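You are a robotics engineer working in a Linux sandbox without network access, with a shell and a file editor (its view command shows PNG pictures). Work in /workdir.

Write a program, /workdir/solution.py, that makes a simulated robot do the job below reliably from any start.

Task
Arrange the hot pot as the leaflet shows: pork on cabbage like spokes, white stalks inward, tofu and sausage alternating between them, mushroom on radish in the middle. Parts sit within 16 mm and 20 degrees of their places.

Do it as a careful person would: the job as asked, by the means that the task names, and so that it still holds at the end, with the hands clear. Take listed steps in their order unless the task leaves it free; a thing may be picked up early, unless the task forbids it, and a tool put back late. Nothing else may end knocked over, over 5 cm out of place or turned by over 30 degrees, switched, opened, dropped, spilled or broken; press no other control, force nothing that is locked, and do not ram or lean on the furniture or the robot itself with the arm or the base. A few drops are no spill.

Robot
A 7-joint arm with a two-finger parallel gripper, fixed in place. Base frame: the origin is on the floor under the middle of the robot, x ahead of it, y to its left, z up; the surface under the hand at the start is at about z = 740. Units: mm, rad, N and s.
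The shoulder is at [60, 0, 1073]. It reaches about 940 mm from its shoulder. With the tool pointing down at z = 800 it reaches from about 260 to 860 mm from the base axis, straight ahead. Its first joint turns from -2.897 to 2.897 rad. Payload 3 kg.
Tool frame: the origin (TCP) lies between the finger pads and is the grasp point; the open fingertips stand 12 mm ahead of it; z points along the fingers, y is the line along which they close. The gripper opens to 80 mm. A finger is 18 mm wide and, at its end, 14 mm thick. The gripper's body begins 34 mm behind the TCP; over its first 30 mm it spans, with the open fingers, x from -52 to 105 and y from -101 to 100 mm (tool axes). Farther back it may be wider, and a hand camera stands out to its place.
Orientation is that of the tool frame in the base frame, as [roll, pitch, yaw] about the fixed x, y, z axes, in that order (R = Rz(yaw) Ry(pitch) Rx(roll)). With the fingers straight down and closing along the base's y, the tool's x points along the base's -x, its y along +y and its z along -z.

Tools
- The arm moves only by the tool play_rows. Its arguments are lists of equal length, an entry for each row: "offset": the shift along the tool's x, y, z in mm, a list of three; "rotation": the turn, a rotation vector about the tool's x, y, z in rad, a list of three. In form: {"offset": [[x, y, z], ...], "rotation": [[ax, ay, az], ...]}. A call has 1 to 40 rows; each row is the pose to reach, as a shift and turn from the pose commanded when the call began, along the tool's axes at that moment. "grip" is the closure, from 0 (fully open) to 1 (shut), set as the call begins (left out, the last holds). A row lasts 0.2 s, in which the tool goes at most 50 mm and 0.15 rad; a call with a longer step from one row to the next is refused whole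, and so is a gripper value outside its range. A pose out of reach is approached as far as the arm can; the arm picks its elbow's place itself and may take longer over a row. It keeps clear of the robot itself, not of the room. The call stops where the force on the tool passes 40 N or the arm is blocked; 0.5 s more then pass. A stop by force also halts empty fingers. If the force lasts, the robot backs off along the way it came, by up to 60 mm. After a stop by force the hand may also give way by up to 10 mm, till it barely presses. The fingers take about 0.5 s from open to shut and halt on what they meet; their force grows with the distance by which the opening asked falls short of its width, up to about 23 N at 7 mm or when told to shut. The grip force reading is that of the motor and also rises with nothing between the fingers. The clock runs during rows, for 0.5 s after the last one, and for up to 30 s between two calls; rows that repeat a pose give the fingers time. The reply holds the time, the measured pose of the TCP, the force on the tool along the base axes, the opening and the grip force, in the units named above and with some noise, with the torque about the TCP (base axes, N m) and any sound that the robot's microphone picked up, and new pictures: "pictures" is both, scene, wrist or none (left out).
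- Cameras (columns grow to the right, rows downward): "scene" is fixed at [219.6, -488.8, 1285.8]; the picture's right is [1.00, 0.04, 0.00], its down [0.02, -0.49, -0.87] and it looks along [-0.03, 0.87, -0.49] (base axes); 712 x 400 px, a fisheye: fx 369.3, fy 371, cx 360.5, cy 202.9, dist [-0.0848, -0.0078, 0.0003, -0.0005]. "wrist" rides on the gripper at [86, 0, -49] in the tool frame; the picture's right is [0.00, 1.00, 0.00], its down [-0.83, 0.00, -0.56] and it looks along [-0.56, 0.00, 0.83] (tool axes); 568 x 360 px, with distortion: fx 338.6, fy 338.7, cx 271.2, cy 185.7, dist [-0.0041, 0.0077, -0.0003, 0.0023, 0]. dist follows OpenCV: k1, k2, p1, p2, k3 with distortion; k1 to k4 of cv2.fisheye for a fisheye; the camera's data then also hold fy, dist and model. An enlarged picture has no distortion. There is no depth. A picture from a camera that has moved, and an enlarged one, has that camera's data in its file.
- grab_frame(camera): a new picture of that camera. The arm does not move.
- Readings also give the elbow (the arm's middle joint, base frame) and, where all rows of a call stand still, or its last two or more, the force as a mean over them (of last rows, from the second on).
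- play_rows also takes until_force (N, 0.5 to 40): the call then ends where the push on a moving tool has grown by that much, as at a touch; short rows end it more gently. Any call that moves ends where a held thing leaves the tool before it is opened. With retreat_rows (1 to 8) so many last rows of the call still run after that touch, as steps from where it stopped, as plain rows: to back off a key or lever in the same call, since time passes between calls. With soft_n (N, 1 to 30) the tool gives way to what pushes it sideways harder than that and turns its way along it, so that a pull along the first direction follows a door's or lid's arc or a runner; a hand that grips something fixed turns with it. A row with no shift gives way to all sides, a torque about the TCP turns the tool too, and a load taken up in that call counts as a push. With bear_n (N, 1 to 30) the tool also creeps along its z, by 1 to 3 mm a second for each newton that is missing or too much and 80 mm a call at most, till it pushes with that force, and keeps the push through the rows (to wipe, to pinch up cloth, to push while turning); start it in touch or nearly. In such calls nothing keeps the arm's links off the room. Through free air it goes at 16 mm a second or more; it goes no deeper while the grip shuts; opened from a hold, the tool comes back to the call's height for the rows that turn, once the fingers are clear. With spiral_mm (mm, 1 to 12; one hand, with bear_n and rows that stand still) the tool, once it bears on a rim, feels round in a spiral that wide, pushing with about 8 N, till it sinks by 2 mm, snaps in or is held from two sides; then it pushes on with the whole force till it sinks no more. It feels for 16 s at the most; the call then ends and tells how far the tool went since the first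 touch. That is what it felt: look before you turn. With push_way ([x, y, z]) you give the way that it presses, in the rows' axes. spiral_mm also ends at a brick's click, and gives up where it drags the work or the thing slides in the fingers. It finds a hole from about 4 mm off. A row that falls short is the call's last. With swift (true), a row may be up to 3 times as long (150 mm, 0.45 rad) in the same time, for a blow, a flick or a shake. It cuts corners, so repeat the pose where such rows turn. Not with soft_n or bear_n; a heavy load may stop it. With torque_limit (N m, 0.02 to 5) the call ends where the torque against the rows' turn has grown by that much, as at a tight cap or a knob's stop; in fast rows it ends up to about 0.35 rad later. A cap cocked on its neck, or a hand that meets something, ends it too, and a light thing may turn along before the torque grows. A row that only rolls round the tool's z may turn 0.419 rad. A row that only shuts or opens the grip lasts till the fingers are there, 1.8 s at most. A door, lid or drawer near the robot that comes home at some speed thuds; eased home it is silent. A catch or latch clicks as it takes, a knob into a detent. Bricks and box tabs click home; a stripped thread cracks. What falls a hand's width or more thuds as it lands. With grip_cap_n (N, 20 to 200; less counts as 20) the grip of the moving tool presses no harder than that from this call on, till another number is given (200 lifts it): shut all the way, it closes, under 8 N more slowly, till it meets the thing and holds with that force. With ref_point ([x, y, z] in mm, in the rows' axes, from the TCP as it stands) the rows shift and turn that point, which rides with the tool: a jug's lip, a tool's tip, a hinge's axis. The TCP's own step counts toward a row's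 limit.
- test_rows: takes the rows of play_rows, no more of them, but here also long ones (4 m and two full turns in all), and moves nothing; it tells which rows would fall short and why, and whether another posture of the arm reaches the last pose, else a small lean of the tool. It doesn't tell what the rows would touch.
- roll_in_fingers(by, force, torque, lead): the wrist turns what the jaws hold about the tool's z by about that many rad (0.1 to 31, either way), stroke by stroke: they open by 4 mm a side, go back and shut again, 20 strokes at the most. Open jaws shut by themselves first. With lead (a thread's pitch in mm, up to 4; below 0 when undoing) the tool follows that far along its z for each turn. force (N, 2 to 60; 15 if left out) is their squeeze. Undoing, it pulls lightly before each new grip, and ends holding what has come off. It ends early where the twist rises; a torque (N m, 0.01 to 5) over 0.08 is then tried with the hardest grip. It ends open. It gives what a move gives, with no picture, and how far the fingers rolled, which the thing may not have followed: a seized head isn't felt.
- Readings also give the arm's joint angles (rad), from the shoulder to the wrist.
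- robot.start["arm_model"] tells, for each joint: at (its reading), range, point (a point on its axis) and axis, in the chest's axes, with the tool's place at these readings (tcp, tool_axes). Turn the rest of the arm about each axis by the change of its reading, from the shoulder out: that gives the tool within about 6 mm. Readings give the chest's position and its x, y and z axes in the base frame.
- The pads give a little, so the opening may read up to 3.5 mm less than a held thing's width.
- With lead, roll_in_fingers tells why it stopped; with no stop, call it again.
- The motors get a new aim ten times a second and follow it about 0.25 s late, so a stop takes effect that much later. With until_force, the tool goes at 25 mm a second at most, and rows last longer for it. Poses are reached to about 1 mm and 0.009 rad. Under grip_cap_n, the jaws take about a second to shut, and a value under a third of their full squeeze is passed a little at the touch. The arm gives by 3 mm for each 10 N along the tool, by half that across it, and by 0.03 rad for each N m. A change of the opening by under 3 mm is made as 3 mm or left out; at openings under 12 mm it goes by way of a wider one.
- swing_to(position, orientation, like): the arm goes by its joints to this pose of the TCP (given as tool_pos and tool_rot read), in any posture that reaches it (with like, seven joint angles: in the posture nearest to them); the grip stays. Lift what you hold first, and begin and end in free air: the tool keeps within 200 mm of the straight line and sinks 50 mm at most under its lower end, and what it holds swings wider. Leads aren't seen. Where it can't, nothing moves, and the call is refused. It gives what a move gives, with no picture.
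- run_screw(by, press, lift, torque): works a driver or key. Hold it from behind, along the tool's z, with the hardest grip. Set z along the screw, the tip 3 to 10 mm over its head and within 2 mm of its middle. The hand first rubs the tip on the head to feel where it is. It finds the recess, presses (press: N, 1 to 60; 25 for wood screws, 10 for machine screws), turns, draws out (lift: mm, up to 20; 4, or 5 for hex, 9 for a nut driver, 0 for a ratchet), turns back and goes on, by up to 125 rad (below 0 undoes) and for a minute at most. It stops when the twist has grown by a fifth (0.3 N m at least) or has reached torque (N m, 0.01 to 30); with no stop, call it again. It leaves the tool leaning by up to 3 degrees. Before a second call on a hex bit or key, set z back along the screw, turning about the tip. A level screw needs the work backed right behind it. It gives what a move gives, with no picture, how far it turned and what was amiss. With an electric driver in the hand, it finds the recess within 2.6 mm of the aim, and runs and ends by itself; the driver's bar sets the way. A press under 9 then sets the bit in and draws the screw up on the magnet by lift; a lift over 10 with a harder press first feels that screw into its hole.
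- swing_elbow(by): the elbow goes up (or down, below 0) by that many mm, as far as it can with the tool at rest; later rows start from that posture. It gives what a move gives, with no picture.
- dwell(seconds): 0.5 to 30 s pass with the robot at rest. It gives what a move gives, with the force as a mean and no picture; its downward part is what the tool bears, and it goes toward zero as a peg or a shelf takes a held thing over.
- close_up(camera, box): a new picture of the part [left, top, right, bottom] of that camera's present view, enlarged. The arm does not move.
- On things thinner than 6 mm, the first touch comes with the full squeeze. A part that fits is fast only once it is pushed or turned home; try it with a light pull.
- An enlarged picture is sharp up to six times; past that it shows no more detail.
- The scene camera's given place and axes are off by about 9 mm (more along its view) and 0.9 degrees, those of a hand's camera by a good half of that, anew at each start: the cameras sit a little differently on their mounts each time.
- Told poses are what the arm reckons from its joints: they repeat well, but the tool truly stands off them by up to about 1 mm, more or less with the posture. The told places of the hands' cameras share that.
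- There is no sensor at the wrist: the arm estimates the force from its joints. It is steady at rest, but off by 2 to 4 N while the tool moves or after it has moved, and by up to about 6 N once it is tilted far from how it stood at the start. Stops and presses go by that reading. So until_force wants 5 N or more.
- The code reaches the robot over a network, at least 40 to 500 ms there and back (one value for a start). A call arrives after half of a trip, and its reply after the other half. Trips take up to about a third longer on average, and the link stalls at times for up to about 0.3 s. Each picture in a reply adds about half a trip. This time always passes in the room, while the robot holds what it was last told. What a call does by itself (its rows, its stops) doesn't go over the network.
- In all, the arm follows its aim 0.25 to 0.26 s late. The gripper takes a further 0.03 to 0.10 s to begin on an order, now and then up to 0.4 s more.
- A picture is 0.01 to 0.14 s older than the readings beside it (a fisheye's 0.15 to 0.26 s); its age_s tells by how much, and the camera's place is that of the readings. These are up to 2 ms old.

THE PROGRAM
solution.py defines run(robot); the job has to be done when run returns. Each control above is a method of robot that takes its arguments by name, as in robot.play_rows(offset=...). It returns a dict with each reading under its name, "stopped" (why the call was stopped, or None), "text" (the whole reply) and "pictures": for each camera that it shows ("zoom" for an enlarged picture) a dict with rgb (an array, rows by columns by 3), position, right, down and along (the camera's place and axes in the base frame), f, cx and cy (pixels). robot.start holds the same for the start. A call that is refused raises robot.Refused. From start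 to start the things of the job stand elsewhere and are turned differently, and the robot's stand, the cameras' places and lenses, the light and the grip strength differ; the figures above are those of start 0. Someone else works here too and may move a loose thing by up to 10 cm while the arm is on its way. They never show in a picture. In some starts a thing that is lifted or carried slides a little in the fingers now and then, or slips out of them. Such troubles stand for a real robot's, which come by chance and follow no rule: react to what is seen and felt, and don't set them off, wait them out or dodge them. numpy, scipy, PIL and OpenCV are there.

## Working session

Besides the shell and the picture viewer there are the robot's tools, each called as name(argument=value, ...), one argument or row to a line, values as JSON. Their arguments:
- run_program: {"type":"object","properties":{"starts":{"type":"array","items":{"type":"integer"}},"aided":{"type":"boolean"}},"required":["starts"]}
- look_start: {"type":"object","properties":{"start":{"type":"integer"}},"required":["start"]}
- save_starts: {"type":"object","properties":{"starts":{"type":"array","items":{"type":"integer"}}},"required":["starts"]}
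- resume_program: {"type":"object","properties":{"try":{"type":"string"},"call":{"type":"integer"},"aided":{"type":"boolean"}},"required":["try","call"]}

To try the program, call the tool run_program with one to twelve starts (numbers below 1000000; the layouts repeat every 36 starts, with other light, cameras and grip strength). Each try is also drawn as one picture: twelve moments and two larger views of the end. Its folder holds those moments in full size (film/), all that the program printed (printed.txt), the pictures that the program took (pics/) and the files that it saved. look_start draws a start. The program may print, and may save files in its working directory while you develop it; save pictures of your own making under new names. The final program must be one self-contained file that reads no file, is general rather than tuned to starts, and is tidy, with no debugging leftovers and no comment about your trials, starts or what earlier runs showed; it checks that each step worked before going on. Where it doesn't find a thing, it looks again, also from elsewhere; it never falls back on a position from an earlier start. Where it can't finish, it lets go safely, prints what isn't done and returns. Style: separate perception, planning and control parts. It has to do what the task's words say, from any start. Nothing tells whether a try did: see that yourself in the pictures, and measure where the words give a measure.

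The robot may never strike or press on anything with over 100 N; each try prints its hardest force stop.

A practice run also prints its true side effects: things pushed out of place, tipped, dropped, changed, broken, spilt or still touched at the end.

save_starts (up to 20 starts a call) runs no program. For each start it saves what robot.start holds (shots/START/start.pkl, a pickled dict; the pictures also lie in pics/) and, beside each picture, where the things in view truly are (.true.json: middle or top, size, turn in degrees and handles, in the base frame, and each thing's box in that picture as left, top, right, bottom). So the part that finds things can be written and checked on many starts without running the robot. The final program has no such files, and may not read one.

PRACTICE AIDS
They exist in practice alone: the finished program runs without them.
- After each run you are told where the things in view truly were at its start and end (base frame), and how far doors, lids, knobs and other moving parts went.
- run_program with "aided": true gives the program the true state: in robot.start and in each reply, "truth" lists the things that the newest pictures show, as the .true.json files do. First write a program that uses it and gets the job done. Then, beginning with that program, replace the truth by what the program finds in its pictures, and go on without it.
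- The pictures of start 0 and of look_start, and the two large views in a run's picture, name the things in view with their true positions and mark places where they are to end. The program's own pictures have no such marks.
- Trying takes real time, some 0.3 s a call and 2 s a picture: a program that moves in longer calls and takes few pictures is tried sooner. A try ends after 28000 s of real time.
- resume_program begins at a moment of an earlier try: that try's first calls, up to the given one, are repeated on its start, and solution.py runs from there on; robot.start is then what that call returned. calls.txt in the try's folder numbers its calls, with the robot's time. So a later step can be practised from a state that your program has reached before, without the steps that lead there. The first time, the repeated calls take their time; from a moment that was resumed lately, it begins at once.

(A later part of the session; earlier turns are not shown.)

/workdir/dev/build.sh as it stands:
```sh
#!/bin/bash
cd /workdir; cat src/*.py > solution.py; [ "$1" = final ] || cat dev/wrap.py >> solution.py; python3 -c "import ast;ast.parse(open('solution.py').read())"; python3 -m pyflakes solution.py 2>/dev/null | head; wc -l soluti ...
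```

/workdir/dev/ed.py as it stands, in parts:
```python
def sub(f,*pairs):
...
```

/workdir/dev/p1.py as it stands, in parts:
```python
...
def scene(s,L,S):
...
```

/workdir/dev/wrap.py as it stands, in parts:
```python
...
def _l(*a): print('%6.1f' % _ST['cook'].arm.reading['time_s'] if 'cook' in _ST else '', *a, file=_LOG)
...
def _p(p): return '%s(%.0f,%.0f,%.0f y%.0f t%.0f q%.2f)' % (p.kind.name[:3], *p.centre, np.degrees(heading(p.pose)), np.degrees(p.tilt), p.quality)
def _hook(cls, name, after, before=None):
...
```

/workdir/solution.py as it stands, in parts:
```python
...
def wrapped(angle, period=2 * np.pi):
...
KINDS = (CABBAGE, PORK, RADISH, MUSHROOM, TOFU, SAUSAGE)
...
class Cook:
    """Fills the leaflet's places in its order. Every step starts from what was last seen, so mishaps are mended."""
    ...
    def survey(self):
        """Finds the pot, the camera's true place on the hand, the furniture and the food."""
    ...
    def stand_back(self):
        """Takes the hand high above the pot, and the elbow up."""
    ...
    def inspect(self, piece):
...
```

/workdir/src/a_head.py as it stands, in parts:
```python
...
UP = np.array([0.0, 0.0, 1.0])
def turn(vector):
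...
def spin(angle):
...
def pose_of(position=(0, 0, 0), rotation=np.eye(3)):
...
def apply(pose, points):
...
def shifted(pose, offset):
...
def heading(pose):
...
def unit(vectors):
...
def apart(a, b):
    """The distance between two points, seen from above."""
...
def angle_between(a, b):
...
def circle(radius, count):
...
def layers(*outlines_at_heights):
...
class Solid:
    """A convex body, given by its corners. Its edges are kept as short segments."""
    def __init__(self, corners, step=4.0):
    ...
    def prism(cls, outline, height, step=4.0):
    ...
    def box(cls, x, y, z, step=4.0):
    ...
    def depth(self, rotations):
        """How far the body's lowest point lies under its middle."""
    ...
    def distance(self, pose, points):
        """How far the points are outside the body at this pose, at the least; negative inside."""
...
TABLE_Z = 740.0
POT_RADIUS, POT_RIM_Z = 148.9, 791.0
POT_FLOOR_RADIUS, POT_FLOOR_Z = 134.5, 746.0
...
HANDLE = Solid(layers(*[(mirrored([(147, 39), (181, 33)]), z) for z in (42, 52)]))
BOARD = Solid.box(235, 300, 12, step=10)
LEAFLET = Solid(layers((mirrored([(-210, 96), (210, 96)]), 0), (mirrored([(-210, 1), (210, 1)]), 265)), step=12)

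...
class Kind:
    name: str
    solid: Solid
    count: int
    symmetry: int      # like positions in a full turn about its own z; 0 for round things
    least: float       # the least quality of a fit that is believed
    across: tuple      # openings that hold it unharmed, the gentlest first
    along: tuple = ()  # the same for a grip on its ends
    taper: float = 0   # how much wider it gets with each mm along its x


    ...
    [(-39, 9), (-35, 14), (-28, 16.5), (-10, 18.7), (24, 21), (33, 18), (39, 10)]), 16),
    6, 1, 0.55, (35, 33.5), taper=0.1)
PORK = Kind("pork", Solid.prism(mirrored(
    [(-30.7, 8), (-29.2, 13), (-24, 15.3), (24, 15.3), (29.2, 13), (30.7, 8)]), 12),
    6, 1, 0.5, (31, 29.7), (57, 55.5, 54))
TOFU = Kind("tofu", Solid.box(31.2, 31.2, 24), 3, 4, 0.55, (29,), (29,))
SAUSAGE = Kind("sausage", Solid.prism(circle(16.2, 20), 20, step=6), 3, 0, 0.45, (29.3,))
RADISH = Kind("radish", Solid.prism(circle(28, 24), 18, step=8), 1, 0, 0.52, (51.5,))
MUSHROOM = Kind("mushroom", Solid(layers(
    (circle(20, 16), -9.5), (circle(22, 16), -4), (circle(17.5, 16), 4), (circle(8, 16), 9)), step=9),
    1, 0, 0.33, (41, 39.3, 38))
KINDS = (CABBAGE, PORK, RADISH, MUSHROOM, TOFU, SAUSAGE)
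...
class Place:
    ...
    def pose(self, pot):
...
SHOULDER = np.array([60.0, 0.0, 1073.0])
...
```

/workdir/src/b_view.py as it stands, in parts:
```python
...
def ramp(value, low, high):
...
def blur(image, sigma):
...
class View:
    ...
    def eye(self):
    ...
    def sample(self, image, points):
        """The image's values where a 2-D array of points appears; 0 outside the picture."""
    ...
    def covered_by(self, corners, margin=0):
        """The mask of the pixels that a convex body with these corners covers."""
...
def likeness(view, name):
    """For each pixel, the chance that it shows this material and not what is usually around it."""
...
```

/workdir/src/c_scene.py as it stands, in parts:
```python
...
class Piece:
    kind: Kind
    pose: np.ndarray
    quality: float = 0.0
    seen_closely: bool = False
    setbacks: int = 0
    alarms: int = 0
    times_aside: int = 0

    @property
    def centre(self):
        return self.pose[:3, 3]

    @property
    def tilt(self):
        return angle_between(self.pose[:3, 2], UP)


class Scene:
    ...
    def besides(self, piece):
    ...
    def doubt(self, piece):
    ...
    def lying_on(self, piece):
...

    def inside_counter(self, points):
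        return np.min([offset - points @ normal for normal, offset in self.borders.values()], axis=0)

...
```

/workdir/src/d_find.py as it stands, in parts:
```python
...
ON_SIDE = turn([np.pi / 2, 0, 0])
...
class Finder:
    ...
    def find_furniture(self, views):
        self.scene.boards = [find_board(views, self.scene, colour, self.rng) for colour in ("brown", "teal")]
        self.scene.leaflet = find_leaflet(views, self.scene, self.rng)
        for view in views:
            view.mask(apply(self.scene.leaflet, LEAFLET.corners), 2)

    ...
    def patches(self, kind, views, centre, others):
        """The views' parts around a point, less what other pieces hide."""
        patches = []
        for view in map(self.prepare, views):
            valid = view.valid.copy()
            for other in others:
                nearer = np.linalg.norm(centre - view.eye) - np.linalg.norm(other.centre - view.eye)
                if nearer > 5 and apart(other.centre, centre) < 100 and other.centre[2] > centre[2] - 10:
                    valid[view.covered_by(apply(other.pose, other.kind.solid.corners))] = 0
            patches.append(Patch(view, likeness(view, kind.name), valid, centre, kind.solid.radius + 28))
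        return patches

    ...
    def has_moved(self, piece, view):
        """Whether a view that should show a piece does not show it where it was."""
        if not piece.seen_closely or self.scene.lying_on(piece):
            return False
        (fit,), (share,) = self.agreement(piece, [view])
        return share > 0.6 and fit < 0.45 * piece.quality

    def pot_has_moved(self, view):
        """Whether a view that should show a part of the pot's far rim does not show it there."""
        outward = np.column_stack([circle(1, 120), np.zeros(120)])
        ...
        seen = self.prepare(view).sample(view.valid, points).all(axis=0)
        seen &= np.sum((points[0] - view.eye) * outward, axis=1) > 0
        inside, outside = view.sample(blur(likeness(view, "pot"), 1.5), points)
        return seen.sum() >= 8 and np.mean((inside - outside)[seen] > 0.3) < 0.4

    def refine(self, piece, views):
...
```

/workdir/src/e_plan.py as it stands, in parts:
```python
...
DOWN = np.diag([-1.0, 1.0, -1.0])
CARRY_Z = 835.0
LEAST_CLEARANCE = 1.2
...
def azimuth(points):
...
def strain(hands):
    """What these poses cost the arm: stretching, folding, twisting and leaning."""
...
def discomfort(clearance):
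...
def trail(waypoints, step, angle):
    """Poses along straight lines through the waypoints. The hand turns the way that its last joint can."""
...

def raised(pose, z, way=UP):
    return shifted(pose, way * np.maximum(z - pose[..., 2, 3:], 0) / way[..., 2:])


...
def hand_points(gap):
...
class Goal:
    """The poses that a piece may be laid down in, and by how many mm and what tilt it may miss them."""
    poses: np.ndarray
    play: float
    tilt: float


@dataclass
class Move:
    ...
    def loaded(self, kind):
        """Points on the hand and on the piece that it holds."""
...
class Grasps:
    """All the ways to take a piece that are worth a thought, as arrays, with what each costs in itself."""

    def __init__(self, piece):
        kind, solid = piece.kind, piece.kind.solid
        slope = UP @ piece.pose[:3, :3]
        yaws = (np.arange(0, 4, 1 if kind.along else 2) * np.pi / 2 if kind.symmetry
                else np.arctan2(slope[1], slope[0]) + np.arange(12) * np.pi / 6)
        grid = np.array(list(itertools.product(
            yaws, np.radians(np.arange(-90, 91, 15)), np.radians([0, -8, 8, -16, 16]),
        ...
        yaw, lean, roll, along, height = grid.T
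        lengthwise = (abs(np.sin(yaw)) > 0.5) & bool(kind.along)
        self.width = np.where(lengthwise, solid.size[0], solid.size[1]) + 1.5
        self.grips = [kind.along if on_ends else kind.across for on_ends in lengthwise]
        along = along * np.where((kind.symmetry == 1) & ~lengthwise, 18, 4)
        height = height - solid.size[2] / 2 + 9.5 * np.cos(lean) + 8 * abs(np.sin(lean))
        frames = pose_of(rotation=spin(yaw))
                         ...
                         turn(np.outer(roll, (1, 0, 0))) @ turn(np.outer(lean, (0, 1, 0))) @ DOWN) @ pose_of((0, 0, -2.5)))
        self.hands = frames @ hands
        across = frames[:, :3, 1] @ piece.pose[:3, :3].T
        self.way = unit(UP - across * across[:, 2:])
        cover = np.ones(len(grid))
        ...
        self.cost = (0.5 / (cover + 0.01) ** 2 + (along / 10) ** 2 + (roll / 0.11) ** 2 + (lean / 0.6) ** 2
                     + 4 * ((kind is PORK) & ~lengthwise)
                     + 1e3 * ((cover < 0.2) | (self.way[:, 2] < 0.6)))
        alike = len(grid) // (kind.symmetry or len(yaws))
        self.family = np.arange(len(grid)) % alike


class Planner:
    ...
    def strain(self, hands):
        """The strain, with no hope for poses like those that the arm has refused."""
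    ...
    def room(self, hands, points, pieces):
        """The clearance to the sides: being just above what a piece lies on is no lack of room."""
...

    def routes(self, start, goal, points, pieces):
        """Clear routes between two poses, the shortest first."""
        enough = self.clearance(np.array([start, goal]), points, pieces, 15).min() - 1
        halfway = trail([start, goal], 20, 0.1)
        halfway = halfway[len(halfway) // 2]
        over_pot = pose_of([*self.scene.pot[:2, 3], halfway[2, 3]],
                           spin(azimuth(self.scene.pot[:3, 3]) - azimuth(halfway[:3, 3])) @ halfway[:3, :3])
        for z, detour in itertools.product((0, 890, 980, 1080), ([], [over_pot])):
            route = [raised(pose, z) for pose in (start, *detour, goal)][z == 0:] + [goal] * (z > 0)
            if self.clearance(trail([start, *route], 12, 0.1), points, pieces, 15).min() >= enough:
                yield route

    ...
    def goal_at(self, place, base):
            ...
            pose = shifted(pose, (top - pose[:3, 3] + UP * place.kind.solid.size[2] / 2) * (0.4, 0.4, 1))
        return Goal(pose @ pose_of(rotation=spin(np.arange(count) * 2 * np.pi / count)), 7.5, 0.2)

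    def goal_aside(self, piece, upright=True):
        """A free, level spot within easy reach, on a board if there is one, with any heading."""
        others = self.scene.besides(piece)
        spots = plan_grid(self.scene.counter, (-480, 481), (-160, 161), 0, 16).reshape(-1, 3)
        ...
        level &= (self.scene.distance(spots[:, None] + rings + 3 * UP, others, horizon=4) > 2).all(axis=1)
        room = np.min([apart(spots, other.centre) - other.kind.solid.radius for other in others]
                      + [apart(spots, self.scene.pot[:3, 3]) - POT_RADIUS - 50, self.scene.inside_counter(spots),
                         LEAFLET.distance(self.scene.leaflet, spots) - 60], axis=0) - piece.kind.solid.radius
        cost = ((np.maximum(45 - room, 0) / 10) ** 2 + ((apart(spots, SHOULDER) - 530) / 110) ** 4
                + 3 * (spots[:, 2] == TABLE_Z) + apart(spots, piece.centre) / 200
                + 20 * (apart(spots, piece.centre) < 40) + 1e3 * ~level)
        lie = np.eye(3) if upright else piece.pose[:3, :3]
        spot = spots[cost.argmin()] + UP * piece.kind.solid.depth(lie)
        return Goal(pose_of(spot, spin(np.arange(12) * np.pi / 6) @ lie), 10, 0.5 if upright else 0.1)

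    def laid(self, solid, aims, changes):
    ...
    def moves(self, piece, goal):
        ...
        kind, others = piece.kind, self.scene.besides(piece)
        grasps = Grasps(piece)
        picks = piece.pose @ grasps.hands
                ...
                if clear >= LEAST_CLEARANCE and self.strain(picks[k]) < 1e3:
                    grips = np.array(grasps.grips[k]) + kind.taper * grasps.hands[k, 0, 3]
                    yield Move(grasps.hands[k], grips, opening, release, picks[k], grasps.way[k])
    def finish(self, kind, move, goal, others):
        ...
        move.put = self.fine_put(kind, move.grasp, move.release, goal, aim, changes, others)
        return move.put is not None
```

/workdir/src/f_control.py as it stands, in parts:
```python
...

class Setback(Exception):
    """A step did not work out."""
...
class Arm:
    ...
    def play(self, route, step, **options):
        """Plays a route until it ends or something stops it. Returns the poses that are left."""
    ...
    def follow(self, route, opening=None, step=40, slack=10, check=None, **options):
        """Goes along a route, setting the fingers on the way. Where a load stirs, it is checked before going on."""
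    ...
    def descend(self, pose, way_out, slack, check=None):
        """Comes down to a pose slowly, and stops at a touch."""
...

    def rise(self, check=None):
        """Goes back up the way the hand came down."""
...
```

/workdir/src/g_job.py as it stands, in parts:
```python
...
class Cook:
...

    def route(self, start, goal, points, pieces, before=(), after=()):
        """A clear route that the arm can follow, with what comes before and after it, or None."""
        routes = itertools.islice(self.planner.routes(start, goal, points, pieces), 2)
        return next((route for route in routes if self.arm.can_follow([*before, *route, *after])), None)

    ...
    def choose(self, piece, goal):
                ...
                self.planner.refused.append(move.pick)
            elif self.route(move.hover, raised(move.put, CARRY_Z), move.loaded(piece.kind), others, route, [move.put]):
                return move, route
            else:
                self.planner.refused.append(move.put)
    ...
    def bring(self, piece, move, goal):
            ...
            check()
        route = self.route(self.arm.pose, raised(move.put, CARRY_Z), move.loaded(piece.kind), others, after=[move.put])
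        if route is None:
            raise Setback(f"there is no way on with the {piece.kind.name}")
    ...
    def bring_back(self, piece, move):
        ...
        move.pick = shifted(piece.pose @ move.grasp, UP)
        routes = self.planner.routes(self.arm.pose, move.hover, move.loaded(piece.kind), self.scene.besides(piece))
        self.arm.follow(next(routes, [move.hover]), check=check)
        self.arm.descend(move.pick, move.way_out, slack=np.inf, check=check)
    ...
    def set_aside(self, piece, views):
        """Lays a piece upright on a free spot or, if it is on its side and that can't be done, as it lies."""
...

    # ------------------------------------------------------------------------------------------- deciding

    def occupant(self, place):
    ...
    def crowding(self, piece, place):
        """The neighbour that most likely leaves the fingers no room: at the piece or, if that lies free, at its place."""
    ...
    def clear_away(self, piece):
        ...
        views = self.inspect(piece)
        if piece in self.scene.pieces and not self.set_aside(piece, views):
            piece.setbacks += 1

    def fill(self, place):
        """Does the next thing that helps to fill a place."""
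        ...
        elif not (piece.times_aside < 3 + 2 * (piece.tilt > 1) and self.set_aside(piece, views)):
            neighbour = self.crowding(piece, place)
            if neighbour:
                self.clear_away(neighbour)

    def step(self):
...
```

View /workdir/dev/m.png

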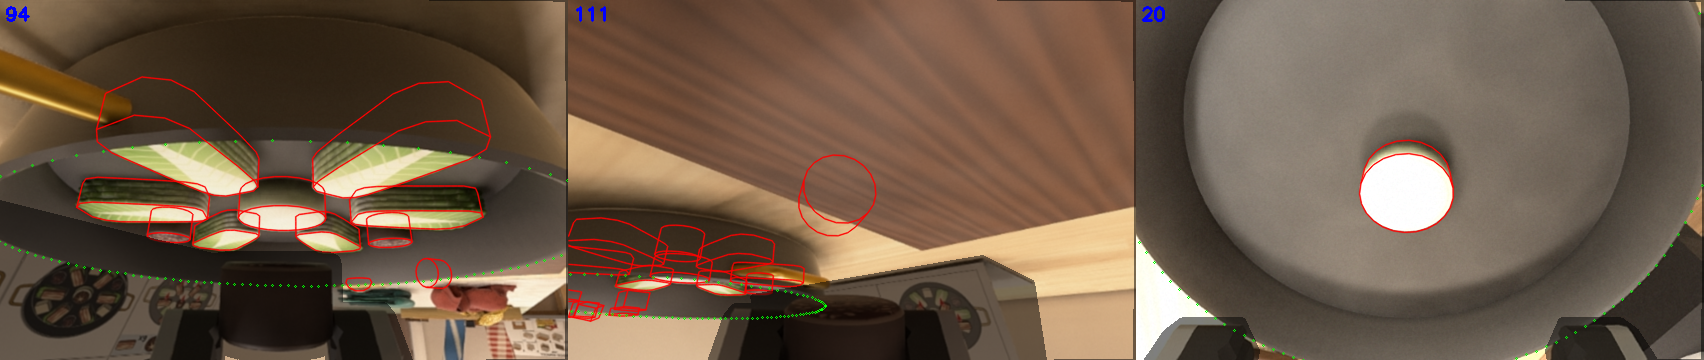

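```bash
cd /workdir; cp -r src dev/src_v2; cat dev/ed.py; cat > dev/ch1.py <<'E'
from ed import sub
sub('a_head.py','''    across: tuple      # openings that hold it unharmed, the gentlest first
    along: tuple = ()  # the same for a grip on its ends
    taper: float = 0   # how much wider it gets with each mm along its x
''','''    grips: tuple       # for a grip along each of its axes: openings that hold it unharmed, the gentlest first
    taper: float = 0   # how much wider it gets with each mm along its x
    blends: str = ""   # the surface that it is hard to see on
''',
'''6, 1, 0.55, (35, 33.5), taper=0.1)''','''6, 1, 0.55, ((), (35, 33.5), ()), taper=0.1)''',
'''6, 1, 0.5, (31, 29.7), (57, 55.5, 54))''','''6, 1, 0.5, ((57, 55.5, 54), (31, 29.7), ()), blends="brown")''',
'''3, 4, 0.55, (29,), (29,))''','''3, 4, 0.55, ((29,), (29,), (22,)), blends="wood")''',
'''SAUSAGE = Kind("sausage", Solid.prism(circle(16.2, 20), 20, step=6), 3, 0, 0.45, (29.3,))''',
'''SAUSAGE = Kind("sausage", Solid.prism(circle(16.2, 20), 20, step=6),
               3, 0, 0.45, ((29.3,), (29.3,), (17.7,)), blends="brown")''',
'''1, 0, 0.52, (51.5,))''','''1, 0, 0.52, ((51.5,), (51.5,), (15.5,)))''',
'''1, 0, 0.33, (41, 39.3, 38))''','''1, 0, 0.33, ((41, 39.3, 38), (41, 39.3, 38), ()), blends="brown")''',
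'''BOARD = Solid.box(235, 300, 12, step=10)
''','''BOARD, BOARD_COLOURS = Solid.box(235, 300, 12, step=10), ("brown", "teal")
''')
sub('d_find.py','''for colour in ("brown", "teal")]''','''for colour in BOARD_COLOURS]''',
'''        """The views' parts around a point, less what other pieces hide."""
        patches = []
        for view in map(self.prepare, views):
            valid = view.valid.copy()
''','''        """The views' parts around a point, less what the pot's wall and other pieces hide."""
        patches = []
        for view in map(self.prepare, views):
            valid = view.valid.copy()
            for panel in self.scene.pot_panels():
                offset = panel[1:3].mean(axis=0) - centre
                if offset[:2] @ unit(view.eye[:2] - centre[:2]) > 0.7 * np.linalg.norm(offset[:2]) and offset[2] > 0:
                    valid[view.covered_by(panel)] = 0
''',
'''        if not piece.seen_closely or self.scene.lying_on(piece):
            return False
''','''        if not piece.seen_closely or self.scene.lying_on(piece) or angle_between(view.eye - piece.centre, UP) > 0.9:
            return False
''',
'''        seen &= np.sum((points[0] - view.eye) * outward, axis=1) > 0
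        inside, outside = view.sample(blur(likeness(view, "pot"), 1.5), points)
        return seen.sum() >= 8 and np.mean((inside - outside)[seen] > 0.3) < 0.4
''','''        seen &= (np.sum((points[0] - view.eye) * outward, axis=1) > 0) & (angle_between(view.eye - points[0], UP) < 1)
        inside, outside = view.sample(np.log(blur(view.rgb[..., 0].astype(np.float32), 1.5) + 10), points)
        return seen.sum() >= 8 and np.mean((outside - inside)[seen] > 0.25) < 0.4
''')
sub('c_scene.py','''    def inside_counter(self, points):''','''    def pot_panels(self):
        """The pot's wall as flat panels, each with two corners at the rim between two at the foot."""
        foot = apply(self.pot, layers((circle(POT_FLOOR_RADIUS + 2, 36), 0)))
        rim = apply(self.pot, layers((circle(POT_RADIUS, 36), POT_RIM_Z - TABLE_Z)))
        return np.stack([foot, rim, np.roll(rim, 1, axis=0), np.roll(foot, 1, axis=0)], axis=1)

    def inside_counter(self, points):''',
'''    times_aside: int = 0
''','''    times_aside: int = 0
    times_drawn: int = 0
''')
sub('e_plan.py','''    """The poses that a piece may be laid down in, and by how many mm and what tilt it may miss them."""
    poses: np.ndarray
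    play: float
    tilt: float
''','''    """The poses that a piece may be laid down in, and by how many mm and what tilt it may miss them."""
    poses: np.ndarray
    play: float
    tilt: float
    lie: np.ndarray  # the turn that takes the piece from upright to the way it is to lie
''',
'''    def __init__(self, piece):
        kind, solid = piece.kind, piece.kind.solid
        slope = UP @ piece.pose[:3, :3]
        yaws = (np.arange(0, 4, 1 if kind.along else 2) * np.pi / 2 if kind.symmetry
                else np.arctan2(slope[1], slope[0]) + np.arange(12) * np.pi / 6)
''','''    def __init__(self, piece, lie):
        kind, solid, rotation = piece.kind, Solid(piece.kind.solid.corners @ lie.T), piece.pose[:3, :3] @ lie.T
        symmetry = kind.symmetry if lie[2, 2] > 0.5 else 1
        yaws = np.arange(4) * np.pi / 2 if symmetry else np.arctan2(*rotation[2, 1::-1]) + np.arange(12) * np.pi / 6
        axes = {yaw: abs(spin(yaw)[:, 1] @ lie).argmax() for yaw in yaws}
        yaws = [yaw for yaw in yaws if kind.grips[axes[yaw]]]
''',
'''        lengthwise = (abs(np.sin(yaw)) > 0.5) & bool(kind.along)
        self.width = np.where(lengthwise, solid.size[0], solid.size[1]) + 1.5
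        self.grips = [kind.along if on_ends else kind.across for on_ends in lengthwise]
        along = along * np.where((kind.symmetry == 1) & ~lengthwise, 18, 4)
''','''        self.axis = np.array([axes[angle] for angle in yaw])
        self.width = kind.solid.size[self.axis] + 1.5
        crosswise = (kind.symmetry == 1) & (self.axis == 1)
        along = along * np.where(crosswise, 18, 4)
''',
'''        self.hands = frames @ hands
        across = frames[:, :3, 1] @ piece.pose[:3, :3].T
''','''        self.hands = pose_of(rotation=lie.T) @ frames @ hands
        across = frames[:, :3, 1] @ rotation.T
''',
'''4 * ((kind is PORK) & ~lengthwise)''','''4 * ((kind is PORK) & crosswise)''',
'''alike = len(grid) // (kind.symmetry or len(yaws))''','''alike = len(grid) // (symmetry or len(yaws))''',
'''grasps = Grasps(piece)''','''grasps = Grasps(piece, goal.lie)''',
'''np.array(grasps.grips[k]) + kind.taper''','''np.array(kind.grips[grasps.axis[k]]) + kind.taper''',
'''2 * np.pi / count)), 7.5, 0.2)''','''2 * np.pi / count)), 7.5, 0.2, np.eye(3))''',
'''    def goal_aside(self, piece, upright=True):
        """A free, level spot within easy reach, on a board if there is one, with any heading."""
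''','''    def awkwardness(self, piece, spots):
        """How hard it would be to take a piece from these spots, for want of room or of reach."""
        from_pot = apart(spots, self.scene.pot[:3, 3])
        walls = [np.maximum(POT_FLOOR_RADIUS - from_pot, from_pot - POT_RADIUS - 10), self.scene.inside_counter(spots),
                 LEAFLET.distance(self.scene.leaflet, spots) - 50,
                 *[apart(spots, handle) - 50 for handle in self.scene.handles()]]
        rooms = walls + [apart(spots, other.centre) - other.kind.solid.radius for other in self.scene.besides(piece)]
        lack = np.maximum(45 + piece.kind.solid.radius - np.array(rooms), 0) / 10
        return (lack ** 4).sum(axis=0) ** 0.5 + ((apart(spots, SHOULDER) - 530) / 130) ** 4

    def goal_aside(self, piece, upright=True):
        """A free, level spot within easy reach where the piece shows well, with any heading."""
''',
'''        room = np.min([apart(spots, other.centre) - other.kind.solid.radius for other in others]
                      + [apart(spots, self.scene.pot[:3, 3]) - POT_RADIUS - 50, self.scene.inside_counter(spots),
                         LEAFLET.distance(self.scene.leaflet, spots) - 60], axis=0) - piece.kind.solid.radius
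        cost = ((np.maximum(45 - room, 0) / 10) ** 2 + ((apart(spots, SHOULDER) - 530) / 110) ** 4
                + 3 * (spots[:, 2] == TABLE_Z) + apart(spots, piece.centre) / 200
                + 20 * (apart(spots, piece.centre) < 40) + 1e3 * ~level)
        lie = np.eye(3) if upright else piece.pose[:3, :3]
        spot = spots[cost.argmin()] + UP * piece.kind.solid.depth(lie)
        return Goal(pose_of(spot, spin(np.arange(12) * np.pi / 6) @ lie), 10, 0.5 if upright else 0.1)
''','''        surface = np.full(len(spots), "wood", object)
        for board, colour in zip(self.scene.boards, BOARD_COLOURS):
            surface[BOARD.distance(board, spots) < 1] = colour
        cost = (self.awkwardness(piece, spots) + 3 * (surface == "wood") + 7 * (surface == piece.kind.blends)
                + apart(spots, piece.centre) / 200 + 20 * (apart(spots, piece.centre) < 40) + 1e3 * ~level)
        lies = ON_SIDE @ spin(np.arange(20) * np.pi / 10)[::5 if piece.kind.symmetry else 1]
        lie = np.eye(3) if upright else lies[(lies[:, 2] @ piece.pose[2, :3]).argmax()]
        spot = spots[cost.argmin()] + UP * piece.kind.solid.depth(lie)
        return Goal(pose_of(spot, spin(np.arange(12) * np.pi / 6) @ lie), 10, 0.5 if upright else 0.1, lie)
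''',
'''    def routes(self, start, goal, points, pieces):
        """Clear routes between two poses, the shortest first."""
        enough = self.clearance(np.array([start, goal]), points, pieces, 15).min() - 1
        halfway = trail([start, goal], 20, 0.1)
        halfway = halfway[len(halfway) // 2]
        over_pot = pose_of([*self.scene.pot[:2, 3], halfway[2, 3]],
                           spin(azimuth(self.scene.pot[:3, 3]) - azimuth(halfway[:3, 3])) @ halfway[:3, :3])
        for z, detour in itertools.product((0, 890, 980, 1080), ([], [over_pot])):
            route = [raised(pose, z) for pose in (start, *detour, goal)][z == 0:] + [goal] * (z > 0)
''','''    def hazard(self, points):
        """How bad it would be if a piece came down under each point."""
        cramped = (np.maximum(abs(apart(points, SHOULDER) - 500) - 130, 0) / 70) ** 2
        at_rim = ramp(abs(apart(points, self.scene.pot[:3, 3]) - POT_RADIUS), 55, 30)
        at_handle = ramp(np.minimum(*[apart(points, handle) for handle in self.scene.handles()]), 90, 50)
        at_leaflet = ramp(LEAFLET.distance(self.scene.leaflet, points * (1, 1, 0) + TABLE_Z * UP), 70, 30)
        at_edge = ramp(self.scene.inside_counter(points), 110, 30)
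        return 1 + 4 * at_rim * (1 + cramped) + 10 * at_handle + 4 * at_leaflet + 25 * at_edge ** 2

    def safest_detour(self, start, goal):
        """The spots to carry a piece by, so that it passes over nothing that it could not be got back from."""
        middle = self.scene.pot[:2, 3]
        gates = [[middle + way * (POT_RADIUS + 55), middle + way * (POT_RADIUS - 55)] for way in circle(1, 36)]
        detours = [[], [middle], *gates, *[gate[::-1] for gate in gates]]

        def cost(detour):
            corners = np.array([start[:2, 3], *detour, goal[:2, 3]])
            steps = np.linspace(corners[:-1], corners[1:], 30)
            return self.hazard(np.dstack([steps, 0 * steps[..., 0]])).mean(axis=0) @ apart(corners[:-1], corners[1:])

        return min(detours, key=cost)

    def routes(self, start, goal, points, pieces, loaded=False):
        """Clear routes between two poses, the lowest first."""
        enough = self.clearance(np.array([start, goal]), points, pieces, 15).min() - 1
        detours = ([self.safest_detour(start, goal)] if loaded else []) + [[], [self.scene.pot[:2, 3]]]
        for z, detour in itertools.product((0, 890, 980, 1080), detours):
            route = [raised(pose, z) for pose in by_way_of(start, detour, goal)][z == 0:] + [goal] * (z > 0)
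''',
'''def raised(pose, z, way=UP):''','''def by_way_of(start, spots, goal):
    """Waypoints from a start to a goal that pass over some spots, with the hand turning evenly on the way."""
    direct = trail([start, goal], 10, 0.05)
    corners = np.array([start[:2, 3], *spots, goal[:2, 3]])
    lengths = np.cumsum(apart(corners[:-1], corners[1:]))
    hands = [direct[int(length / (lengths[-1] + 1) * len(direct))] for length in lengths[:-1]]
    return [start, *[pose_of([*spot, hand[2, 3]], spin(azimuth(spot) - azimuth(hand[:3, 3])) @ hand[:3, :3])
                     for spot, hand in zip(spots, hands)], goal]


def raised(pose, z, way=UP):''',
'''        return move.put is not None
''','''        return move.put is not None

    def drags(self, piece):
        """Ways to draw a piece toward more room with the shut fingertips on its top: (hand, shift), best first."""
        solid, others, points = piece.kind.solid, self.scene.besides(piece), hand_points(0)
        shifts = layers(*[(circle(length, 16), 0) for length in (15, 30, 45, 60)])
        gains = self.awkwardness(piece, piece.centre) - self.awkwardness(piece, piece.centre + shifts)
        body = apply(piece.pose, solid.middles) + 3 * UP
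        swept = body + np.multiply.outer(np.linspace(0, 1, 9), shifts)[:, :, None]
        gaps = self.scene.distance(swept, others, horizon=4).min(axis=2)
        gains[(gaps.min(axis=0) < gaps[0] - 1.5) | (self.scene.inside_counter(piece.centre + shifts) < 45)] = 0
        spots = apply(piece.pose, np.vstack([np.zeros(3), solid.top[::5] * (0.8, 0.8, 0)])) + UP * (solid.radius + 15)
        tangent = spin(azimuth(piece.centre))[:, 1]
        rotations = [turn(tangent * lean) @ spin(yaw) @ DOWN
                     for lean in (0, -0.25, 0.25, -0.5, 0.5, -0.7) for yaw in np.arange(24) * np.pi / 12]
        hands = np.array([pose_of(spot - 12 * rotation[:, 2], rotation) for spot in spots for rotation in rotations])
        tips = points[points[:, 2] > 7]
        for _ in range(8):
            hands[:, 2, 3] -= solid.distance(piece.pose, apply(hands, tips)).min(axis=1)
        costs = strain(hands) + (apart(apply(hands, [(0, 0, 12)])[:, 0], piece.centre) / 8) ** 2
        clearance = self.clearance(hands, points, others)
        costs += discomfort(clearance) + 1e3 * (clearance < LEAST_CLEARANCE)
        options = itertools.product(np.argsort(costs)[:40], np.argsort(-gains)[:12])
        for k, j in sorted(options, key=lambda option: 0.3 * costs[option[0]] - gains[option[1]]):
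            ends = [hands[k], shifted(hands[k], shifts[j])]
            path = trail([raised(ends[0], CARRY_Z), *ends, raised(ends[1], CARRY_Z)], 4, 0.1)
            if costs[k] < 1e3 and gains[j] > 0.5 and self.clearance(path, points, others).min() >= LEAST_CLEARANCE:
                yield hands[k], shifts[j]
''')
sub('c_scene.py','''    def pot_panels(self):''','''    def handles(self):
        return apply(self.pot, [(165, 0, 0), (-165, 0, 0)])

    def pot_panels(self):''')
sub('f_control.py','''    def rise(self, check=None):''','''    def press(self, pose):
        """Comes down in small steps to about a pose, till the fingertips bear lightly on what is there."""
        self.descend(shifted(pose, 4 * UP), UP, slack=3)
        idle = self.reading["ft_force"][2]
        for _ in range(14):
            self.play([shifted(self.pose, -0.8 * UP)], 1)
            if self.reading["ft_force"][2] - idle > PRESS:
                return
        raise Setback("the fingertips met nothing")

    def rise(self, check=None):''',
'''class Setback(Exception):''','''PRESS = 2.5


class Setback(Exception):''')
sub('g_job.py','''    def route(self, start, goal, points, pieces, before=(), after=()):
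        """A clear route that the arm can follow, with what comes before and after it, or None."""
        routes = itertools.islice(self.planner.routes(start, goal, points, pieces), 2)
''','''    def route(self, start, goal, points, pieces, before=(), after=(), loaded=False):
        """A clear route that the arm can follow, with what comes before and after it, or None."""
        routes = itertools.islice(self.planner.routes(start, goal, points, pieces, loaded), 2 + loaded)
''',
'''            elif self.route(move.hover, raised(move.put, CARRY_Z), move.loaded(piece.kind), others, route, [move.put]):
''','''            elif self.route(move.hover, raised(move.put, CARRY_Z), move.loaded(piece.kind), others,
                            route, [move.put], loaded=True):
''',
'''move.loaded(piece.kind), others, after=[move.put])
''','''move.loaded(piece.kind), others,
                           after=[move.put], loaded=True)
''',
'''move.loaded(piece.kind), self.scene.besides(piece))
''','''move.loaded(piece.kind), self.scene.besides(piece), True)
''',
'''    # ------------------------------------------------------------------------------------------- deciding
''','''    def draw_out(self, piece):
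        """Draws a piece that the fingers cannot get round toward more room. Tells whether there was a way to try."""
        piece.times_drawn += 1
        for hand, shift in itertools.islice(self.planner.drags(piece), 12):
            route = self.route(self.arm.pose, raised(hand, CARRY_Z), hand_points(80), self.scene.pieces,
                               after=[hand, shifted(hand, shift)])
            if route:
                self.arm.follow(route, 0)
                self.scene.doubt(piece)
                try:
                    self.arm.press(hand)
                    self.arm.follow([shifted(self.arm.pose, shift)], step=3, until_force=9)
                    piece.pose = shifted(piece.pose, shift)
                finally:
                    self.arm.rise()
                return True
        return False

    # ------------------------------------------------------------------------------------------- deciding
''',
'''        if piece in self.scene.pieces and not self.set_aside(piece, views):
            piece.setbacks += 1
''','''        if piece in self.scene.pieces and not self.set_aside(piece, views):
            piece.setbacks += 1
            self.draw_out(piece)
''',
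'''            neighbour = self.crowding(piece, place)
            if neighbour:
                self.clear_away(neighbour)
''','''            neighbour = self.crowding(piece, place)
            if not ((neighbour is None or piece.times_drawn < 2) and self.draw_out(piece)) and neighbour:
                self.clear_away(neighbour)
''')
E
cd dev && python3 ch1.py && cd .. && dev/build.sh
```

```text
def sub(f,*pairs):
    f='/workdir/src/'+f if '/' not in f else f
    s=open(f).read()
    for a,b in zip(pairs[::2],pairs[1::2]):
        assert s.count(a)==1,(f,a,s.count(a)); s=s.replace(a,b)
    open(f,'w').write(s)
1903 solution.py
```

```bash
cd /workdir; cat >> dev/wrap.py <<'E'
def _pr(s, r, b, p): _l('  press', (s.pose - p)[:3, 3], 'F', s.reading['ft_force'])
_hook(Arm, 'press', _pr)
_hook(Cook, 'draw_out', lambda s, r, b, p: _l('  DRAW', r, b, '->', p.centre))
_d0 = Cook.draw_out
def _d1(s, p): _l('  DRAW?', _p(p)); return _d0(s, p)
Cook.draw_out = _d1
E
cat > dev/x_drag.py <<'E'
def _step(s):
    if s.needs_survey: s.survey(); s.todo = [p for k in KINDS for p in [q for q in s.scene.pieces if q.kind is k][:2]]; return True
    if s.arm.elbow_sags: s.stand_back(); return True
    if not s.todo: return False
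    p = s.todo.pop(0); s.inspect(p); c = p.centre.copy(); y = heading(p.pose)
    if s.draw_out(p):
        e = p.centre.copy(); F = s.arm.reading['ft_force']; s.inspect(p); _l('RESULT', p.kind.name, 'asked', e - c, 'got', p.centre - c, 'turn %.0f' % np.degrees(wrapped(heading(p.pose) - y)))
    return True
Cook.step = _step
E
dev/build.sh; cat dev/x_drag.py >> solution.py
```

```text
1909 solution.py
```

run_program(
  starts=[8,3],
  aided=true,
)

```text
start 8: the program ran to its end; ended at 367 s after 237 calls; force stops 1, the hardest at 40 N; side effects: none; picture: runs/015_start8/film.png
truly, at the start (base frame, mm): shallow pot middle [435.0, -143.0, 765.0], turned -89.0 degrees; cabbage stack middle [279.0, 322.0, 759.0], turned 169.0 degrees; pork slice middle [294.0, -388.0, 758.0], turned 22.0 degrees; tofu cube middle [494.0, -391.0, 764.0], turned -87.0 degrees; cabbage stack middle [288.0, 230.0, 760.0], turned -14.0 degrees; pork slice middle [301.0, -472.0, 758.0], turned -163.0 degrees; tofu cube middle [487.0, -493.0, 764.0], turned 94.0 degrees; cabbage stack middle [317.0, 121.0, 760.0], turned 102.0 degrees; pork slice middle [316.0, -594.0, 754.0], turned -18.0 degrees; tofu cube middle [508.0, -598.0, 759.0], turned -133.0 degrees; cabbage stack middle [417.0, 283.0, 760.0], turned 57.0 degrees; pork slice middle [425.0, -390.0, 758.0], turned 0.0 degrees; blood sausage slice middle [629.0, -464.0, 750.0], turned 83.0 degrees; cabbage stack middle [445.0, 199.0, 760.0], turned -2.0 degrees; pork slice middle [425.0, -464.0, 758.0], turned 2.0 degrees; blood sausage slice middle [594.0, -571.0, 758.0], turned 80.0 degrees
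truly, at the end (base frame, mm): shallow pot middle [435.0, -143.0, 765.0], turned -89.0 degrees; cabbage stack middle [280.0, 331.0, 756.0], turned 173.0 degrees; pork slice middle [294.0, -388.0, 758.0], turned 22.0 degrees; tofu cube middle [489.0, -404.0, 764.0], turned -87.0 degrees; cabbage stack middle [288.0, 230.0, 760.0], turned -14.0 degrees; pork slice middle [301.0, -472.0, 758.0], turned -163.0 degrees; tofu cube middle [487.0, -493.0, 764.0], turned 94.0 degrees; cabbage stack middle [317.0, 120.0, 760.0], turned 102.0 degrees; pork slice middle [316.0, -594.0, 754.0], turned -18.0 degrees; tofu cube middle [515.0, -606.0, 757.0], turned -131.0 degrees; cabbage stack middle [418.0, 283.0, 760.0], turned 57.0 degrees; pork slice middle [396.0, -404.0, 758.0], turned 0.0 degrees; blood sausage slice middle [610.0, -446.0, 750.0], turned 83.0 degrees; cabbage stack middle [445.0, 199.0, 760.0], turned -2.0 degrees; pork slice middle [394.0, -495.0, 758.0], turned 2.0 degrees; blood sausage slice middle [594.0, -571.0, 758.0], turned 81.0 degrees
Trying again: the hand ended 21 mm short (stopped in row 16: the force on the tool passed its limit at 40 N (the readings are from after the stop); the commanded pose is now the measured one).
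Not done: radish in the middle, cabbage at 0 degrees, cabbage at 60 degrees, cabbage at 120 degrees, cabbage at 180 degrees, cabbage at 240 degrees, cabbage at 300 degrees, sausage at 90 degrees, sausage at 210 degrees, sausage at 330 degrees, tofu at 30 degrees, tofu at 150 degrees, tofu at 270 degrees, mushroom in the middle, pork at 0 degrees, pork at 60 degrees, pork at 120 degrees, pork at 180 degrees, pork at 240 degrees, pork at 300 degrees.

start 3: the program ran to its end; ended at 503 s after 253 calls; force stops 0; side effects: none; picture: runs/015_start3/film.png
truly, at the start (base frame, mm): shallow pot middle [452.0, -89.0, 765.0], turned -90.0 degrees; cabbage stack middle [321.0, 362.0, 760.0], turned 20.0 degrees; pork slice middle [276.0, -327.0, 754.0], turned -51.0 degrees; tofu cube middle [292.0, -571.0, 756.0], turned 85.0 degrees; cabbage stack middle [345.0, 260.0, 760.0], turned -27.0 degrees; pork slice middle [298.0, -423.0, 758.0], turned 52.0 degrees; tofu cube middle [510.0, -401.0, 764.0], turned -171.0 degrees; cabbage stack middle [329.0, 176.0, 760.0], turned -6.0 degrees; pork slice middle [392.0, -526.0, 758.0], turned -137.0 degrees; tofu cube middle [565.0, -556.0, 759.0], turned 163.0 degrees; cabbage stack middle [436.0, 353.0, 760.0], turned -47.0 degrees; pork slice middle [430.0, -348.0, 758.0], turned 1.0 degrees; blood sausage slice middle [650.0, -457.0, 750.0], turned -103.0 degrees; cabbage stack middle [443.0, 244.0, 760.0], turned -4.0 degrees; pork slice middle [426.0, -411.0, 758.0], turned -7.0 degrees; blood sausage slice middle [626.0, -517.0, 750.0], turned 149.0 degrees
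truly, at the end (base frame, mm): shallow pot middle [452.0, -89.0, 765.0], turned -90.0 degrees; cabbage stack middle [321.0, 362.0, 760.0], turned 20.0 degrees; pork slice middle [276.0, -327.0, 754.0], turned -51.0 degrees; tofu cube middle [308.0, -588.0, 756.0], turned -6.0 degrees; cabbage stack middle [345.0, 260.0, 760.0], turned -27.0 degrees; pork slice middle [298.0, -423.0, 758.0], turned 52.0 degrees; tofu cube middle [531.0, -351.0, 764.0], turned -171.0 degrees; cabbage stack middle [329.0, 135.0, 760.0], turned -6.0 degrees; pork slice middle [372.0, -506.0, 758.0], turned -137.0 degrees; tofu cube middle [565.0, -556.0, 759.0], turned 163.0 degrees; cabbage stack middle [436.0, 380.0, 756.0], turned -46.0 degrees; pork slice middle [430.0, -348.0, 758.0], turned 1.0 degrees; blood sausage slice middle [614.0, -442.0, 750.0], turned -103.0 degrees; cabbage stack middle [443.0, 244.0, 760.0], turned -4.0 degrees; pork slice middle [437.0, -438.0, 758.0], turned -7.0 degrees; blood sausage slice middle [623.0, -514.0, 750.0], turned 148.0 degrees
Not done: radish in the middle, cabbage at 0 degrees, cabbage at 60 degrees, cabbage at 120 degrees, cabbage at 180 degrees, cabbage at 240 degrees, cabbage at 300 degrees, sausage at 90 degrees, sausage at 210 degrees, sausage at 330 degrees, tofu at 30 degrees, tofu at 150 degrees, tofu at 270 degrees, mushroom in the middle, pork at 0 degrees, pork at 60 degrees, pork at 120 degrees, pork at 180 degrees, pork at 240 degrees, pork at 300 degrees.
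```

```bash
cd /workdir; for s in 8 3; do grep "DRAW\|press\|RESULT\|STOPPED\|SETBACK\|down" runs/015_start$s/log.txt | cut -c1-170; done
```

```text
  66.3   DRAW? cab(278,323,759 y170 t18 q1.07)
  76.3   down [-0.7  0.1 -0.4] F [-1.0, -0.6, 0.4] grip 0.0 29.3 q3 0.0
  81.6   press [-0.5 -0.2 -1.6] F [-2.4, 0.5, 3.5]
  87.5   DRAW True None -> [301.  378.  759.4]
  94.2 RESULT cabbage asked [23.  55.4  0. ] got [23.  55.4  0. ] turn 0
 104.0   DRAW? cab(445,126,760 y-0 t0 q1.07)
 113.0   down [-0.2  0.6 -0.5] F [-2.9, 1.0, 1.2] grip 0.0 28.2 q3 -0.1
 119.0   press [ 0.   0.5 -0.4] F [-3.2, -1.1, 4.8]
 119.0   STOPPED stopped in row 16: the force on the tool passed its limit at 40 N (the readings are from after the stop); the commanded pose is now the measured one [-3.
 122.6 SETBACK follow the hand ended 21 mm short (stopped in row 16: the force on the tool passed its limit at 40 N (the readings are from after the stop); the commanded 
 132.2   DRAW? por(425,-465,758 y2 t0 q0.91)
 141.4   down [ 0.3 -0.  -0.6] F [-2.6, 2.5, 1.2] grip 0.0 23.0 q3 -0.3
 148.2   press [ 0.   0.4 -1.8] F [-2.0, -0.3, 4.1]
 153.5   DRAW True None -> [ 393.5 -496.7  758. ]
 159.4 RESULT pork asked [-31.8 -31.8   0. ] got [-30.7 -31.4   0. ] turn 0
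 166.6   DRAW? por(425,-391,758 y1 t0 q0.95)
 177.3   down [ 0.8  0.  -0.3] F [-2.5, 0.4, 1.6] grip 0.0 29.8 q3 -0.5
 181.9   press [ 0.8 -0.2 -0.1] F [-3.9, 0.6, 5.6]
 187.0   DRAW True None -> [ 383.7 -408.3  758. ]
 193.0 RESULT pork asked [-41.6 -17.2   0. ] got [-29.1 -13.3   0. ] turn -0
 205.1   DRAW? rad(653,230,749 y82 t0 q0.80)
 205.1   DRAW False None -> [653.1 230.3 749. ]
 214.9   DRAW? mus(547,271,763 y-59 t8 q0.74)
 214.9   DRAW False None -> [546.5 270.8 763.2]
 229.2   DRAW? tof(509,-598,759 y47 t19 q0.99)
 238.1   down [-0.1  0.1  0.1] F [-2.0, 0.7, 1.1] grip 0.0 28.9 q3 -0.5
 244.3   press [ 0.1 -0.1 -0.2] F [-3.4, 2.1, 4.6]
 247.4   DRAW True None -> [ 524.1 -598.   759.2]
 253.4 RESULT tofu asked [15.  0.  0.] got [ 6.4 -7.9 -1.3] turn -89
 261.8   DRAW? tof(495,-391,764 y-87 t0 q1.11)
 271.7   down [-0.3  0.  -0.7] F [-1.4, 1.8, 2.0] grip 0.0 20.7 q3 -0.6
 277.0   press [-0.   0.2 -0.2] F [-1.6, 0.5, 4.8]
 280.1   DRAW True None -> [ 488.9 -404.6  764. ]
 286.2 RESULT tofu asked [ -5.7 -13.9   0. ] got [ -4.9 -12.4   0. ] turn -0
 295.0   DRAW? sau(555,-377,762 y-18 t0 q0.91)
 304.3   down [-0.2 -0.1 -0.6] F [-3.5, 0.3, -0.1] grip 0.0 20.0 q3 -0.6
 309.7   press [-0.1  0.  -0.4] F [-5.0, 2.0, 3.7]
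 314.8   DRAW True None -> [ 537.9 -335.   762. ]
 320.8 RESULT sausage asked [-17.2  41.6   0. ] got [-17.   42.   -5.6] turn 2
 332.9   DRAW? sau(629,-464,750 y162 t0 q0.88)
 345.2   down [0.5 0.5 0.8] F [-0.9, 0.7, 1.3] grip 0.0 29.8 q3 -0.3
 351.3   press [ 0.4 -0.  -0.2] F [-3.8, -0.1, 4.7]
 355.4   DRAW True None -> [ 608.1 -442.5  750. ]
 362.2 RESULT sausage asked [-21.2  21.2   0. ] got [-19.5  18.2   0. ] turn 113
  82.2   DRAW? cab(436,352,760 y-48 t0 q1.01)
  94.1   down [ 0.  -0.2 -0.1] F [-0.2, 1.8, 0.1] grip 0.0 22.5 q3 0.5
 102.3   press [-0.2 -0.3 -0.6] F [-0.2, 0.9, 3.2]
 110.2   DRAW True None -> [436.5 411.7 760. ]
 119.4 RESULT cabbage asked [ 0. 60.  0.] got [ 0. 60.  0.] turn 0
 137.8   DRAW? cab(330,176,762 y-7 t8 q1.07)
 148.5   down [ 0.3 -0.1 -0.4] F [0.1, 0.6, -1.1] grip 0.0 23.6 q3 0.6
 162.6   press [ 0.1  0.3 -4.4] F [-0.5, 0.2, 2.2]
 162.6   STOPPED stopped in row 16: the force on the tool changed by as much as was asked; the commanded pose now lies on the row's line, as far along as the tool got [-0
 169.5   DRAW True None -> [329.7 131.2 762.4]
 178.2 RESULT cabbage asked [  0. -45.   0.] got [ -0.1 -40.7  -2.4] turn 1
 190.9   DRAW? por(392,-525,758 y-137 t0 q0.87)
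 201.5   down [-0.8 -0.1  0.5] F [-1.2, 1.7, 0.3] grip 0.0 23.3 q3 -0.2
 211.9   press [-0.5  0.1 -1.8] F [-1.0, 1.5, 3.7]
 217.1   DRAW True None -> [ 370.9 -504.   758. ]
 225.8 RESULT pork asked [-21.2  21.2   0. ] got [-19.8  19.1   0. ] turn 0
 237.1   DRAW? por(426,-411,758 y-5 t0 q0.91)
 248.7   down [ 0.6  0.7 -0.5] F [-1.4, 1.2, -1.5] grip 0.0 22.9 q3 -0.2
 258.1   press [ 0.9 -0.1 -1.7] F [-0.5, 1.8, 2.4]
 263.2   DRAW True None -> [ 437.3 -439.2  758. ]
 272.1 RESULT pork asked [ 11.5 -27.7   0. ] got [ 11.  -27.1   0. ] turn -3
 285.1   DRAW? rad(624,238,749 y36 t0 q0.96)
 285.1   DRAW False None -> [624.4 237.8 749. ]
 297.9   DRAW? mus(528,330,761 y19 t0 q0.64)
 297.9   DRAW False None -> [527.8 330.1 761.2]
 316.1   DRAW? tof(292,-571,756 y-4 t90 q0.92)
 328.1   down [-0.2 -0.  -0.2] F [-0.3, 1.5, -0.4] grip 0.0 23.4 q3 -0.3
 336.3   press [ 0.   0.3 -0.2] F [-1.1, 2.9, 4.4]
 336.3   STOPPED stopped in row 11: the force on the tool changed by as much as was asked; the commanded pose now lies on the row's line, as far along as the tool got [-0
 341.5   DRAW True None -> [ 313.4 -592.2  756.2]
 349.8 RESULT tofu asked [ 21.2 -21.2   0. ] got [ 15.3 -16.7  -0.1] turn -0
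 361.3   DRAW? tof(510,-401,764 y-172 t0 q1.15)
 371.4   down [ 0.7  0.8 -0.2] F [0.1, 1.1, -0.3] grip 0.0 23.7 q3 -0.3
 379.6   press [ 0.8  0.8 -0.4] F [-0.3, 1.0, 2.5]
 386.4   DRAW True None -> [ 532.6 -345.9  764. ]
 395.1 RESULT tofu asked [23.  55.4  0. ] got [21.2 50.3  0. ] turn 0
 408.2   DRAW? sau(625,-517,750 y-100 t0 q0.85)
 424.8   down [0.2 0.1 0.3] F [0.2, 2.1, 0.2] grip 0.0 23.0 q3 0.1
 434.1   press [ 0.1 -0.1 -0.6] F [-0.7, 1.9, 4.3]
 438.2   DRAW True None -> [ 614.9 -506.2  750. ]
 448.4 RESULT sausage asked [-10.6  10.6   0. ] got [-3.   3.3  0. ] turn -18
 459.0   DRAW? sau(650,-457,750 y137 t0 q0.84)
 472.2   down [-0.  -0.1  0.7] F [-0.4, 1.3, -0.2] grip 0.0 21.8 q3 -0.3
 481.7   press [-0.1 -0.2 -0.6] F [-1.0, 3.0, 4.0]
 487.7   DRAW True None -> [ 608.  -439.8  750. ]
 496.4 RESULT sausage asked [-41.6  17.2   0. ] got [-36.2  14.7   0. ] turn -87
```

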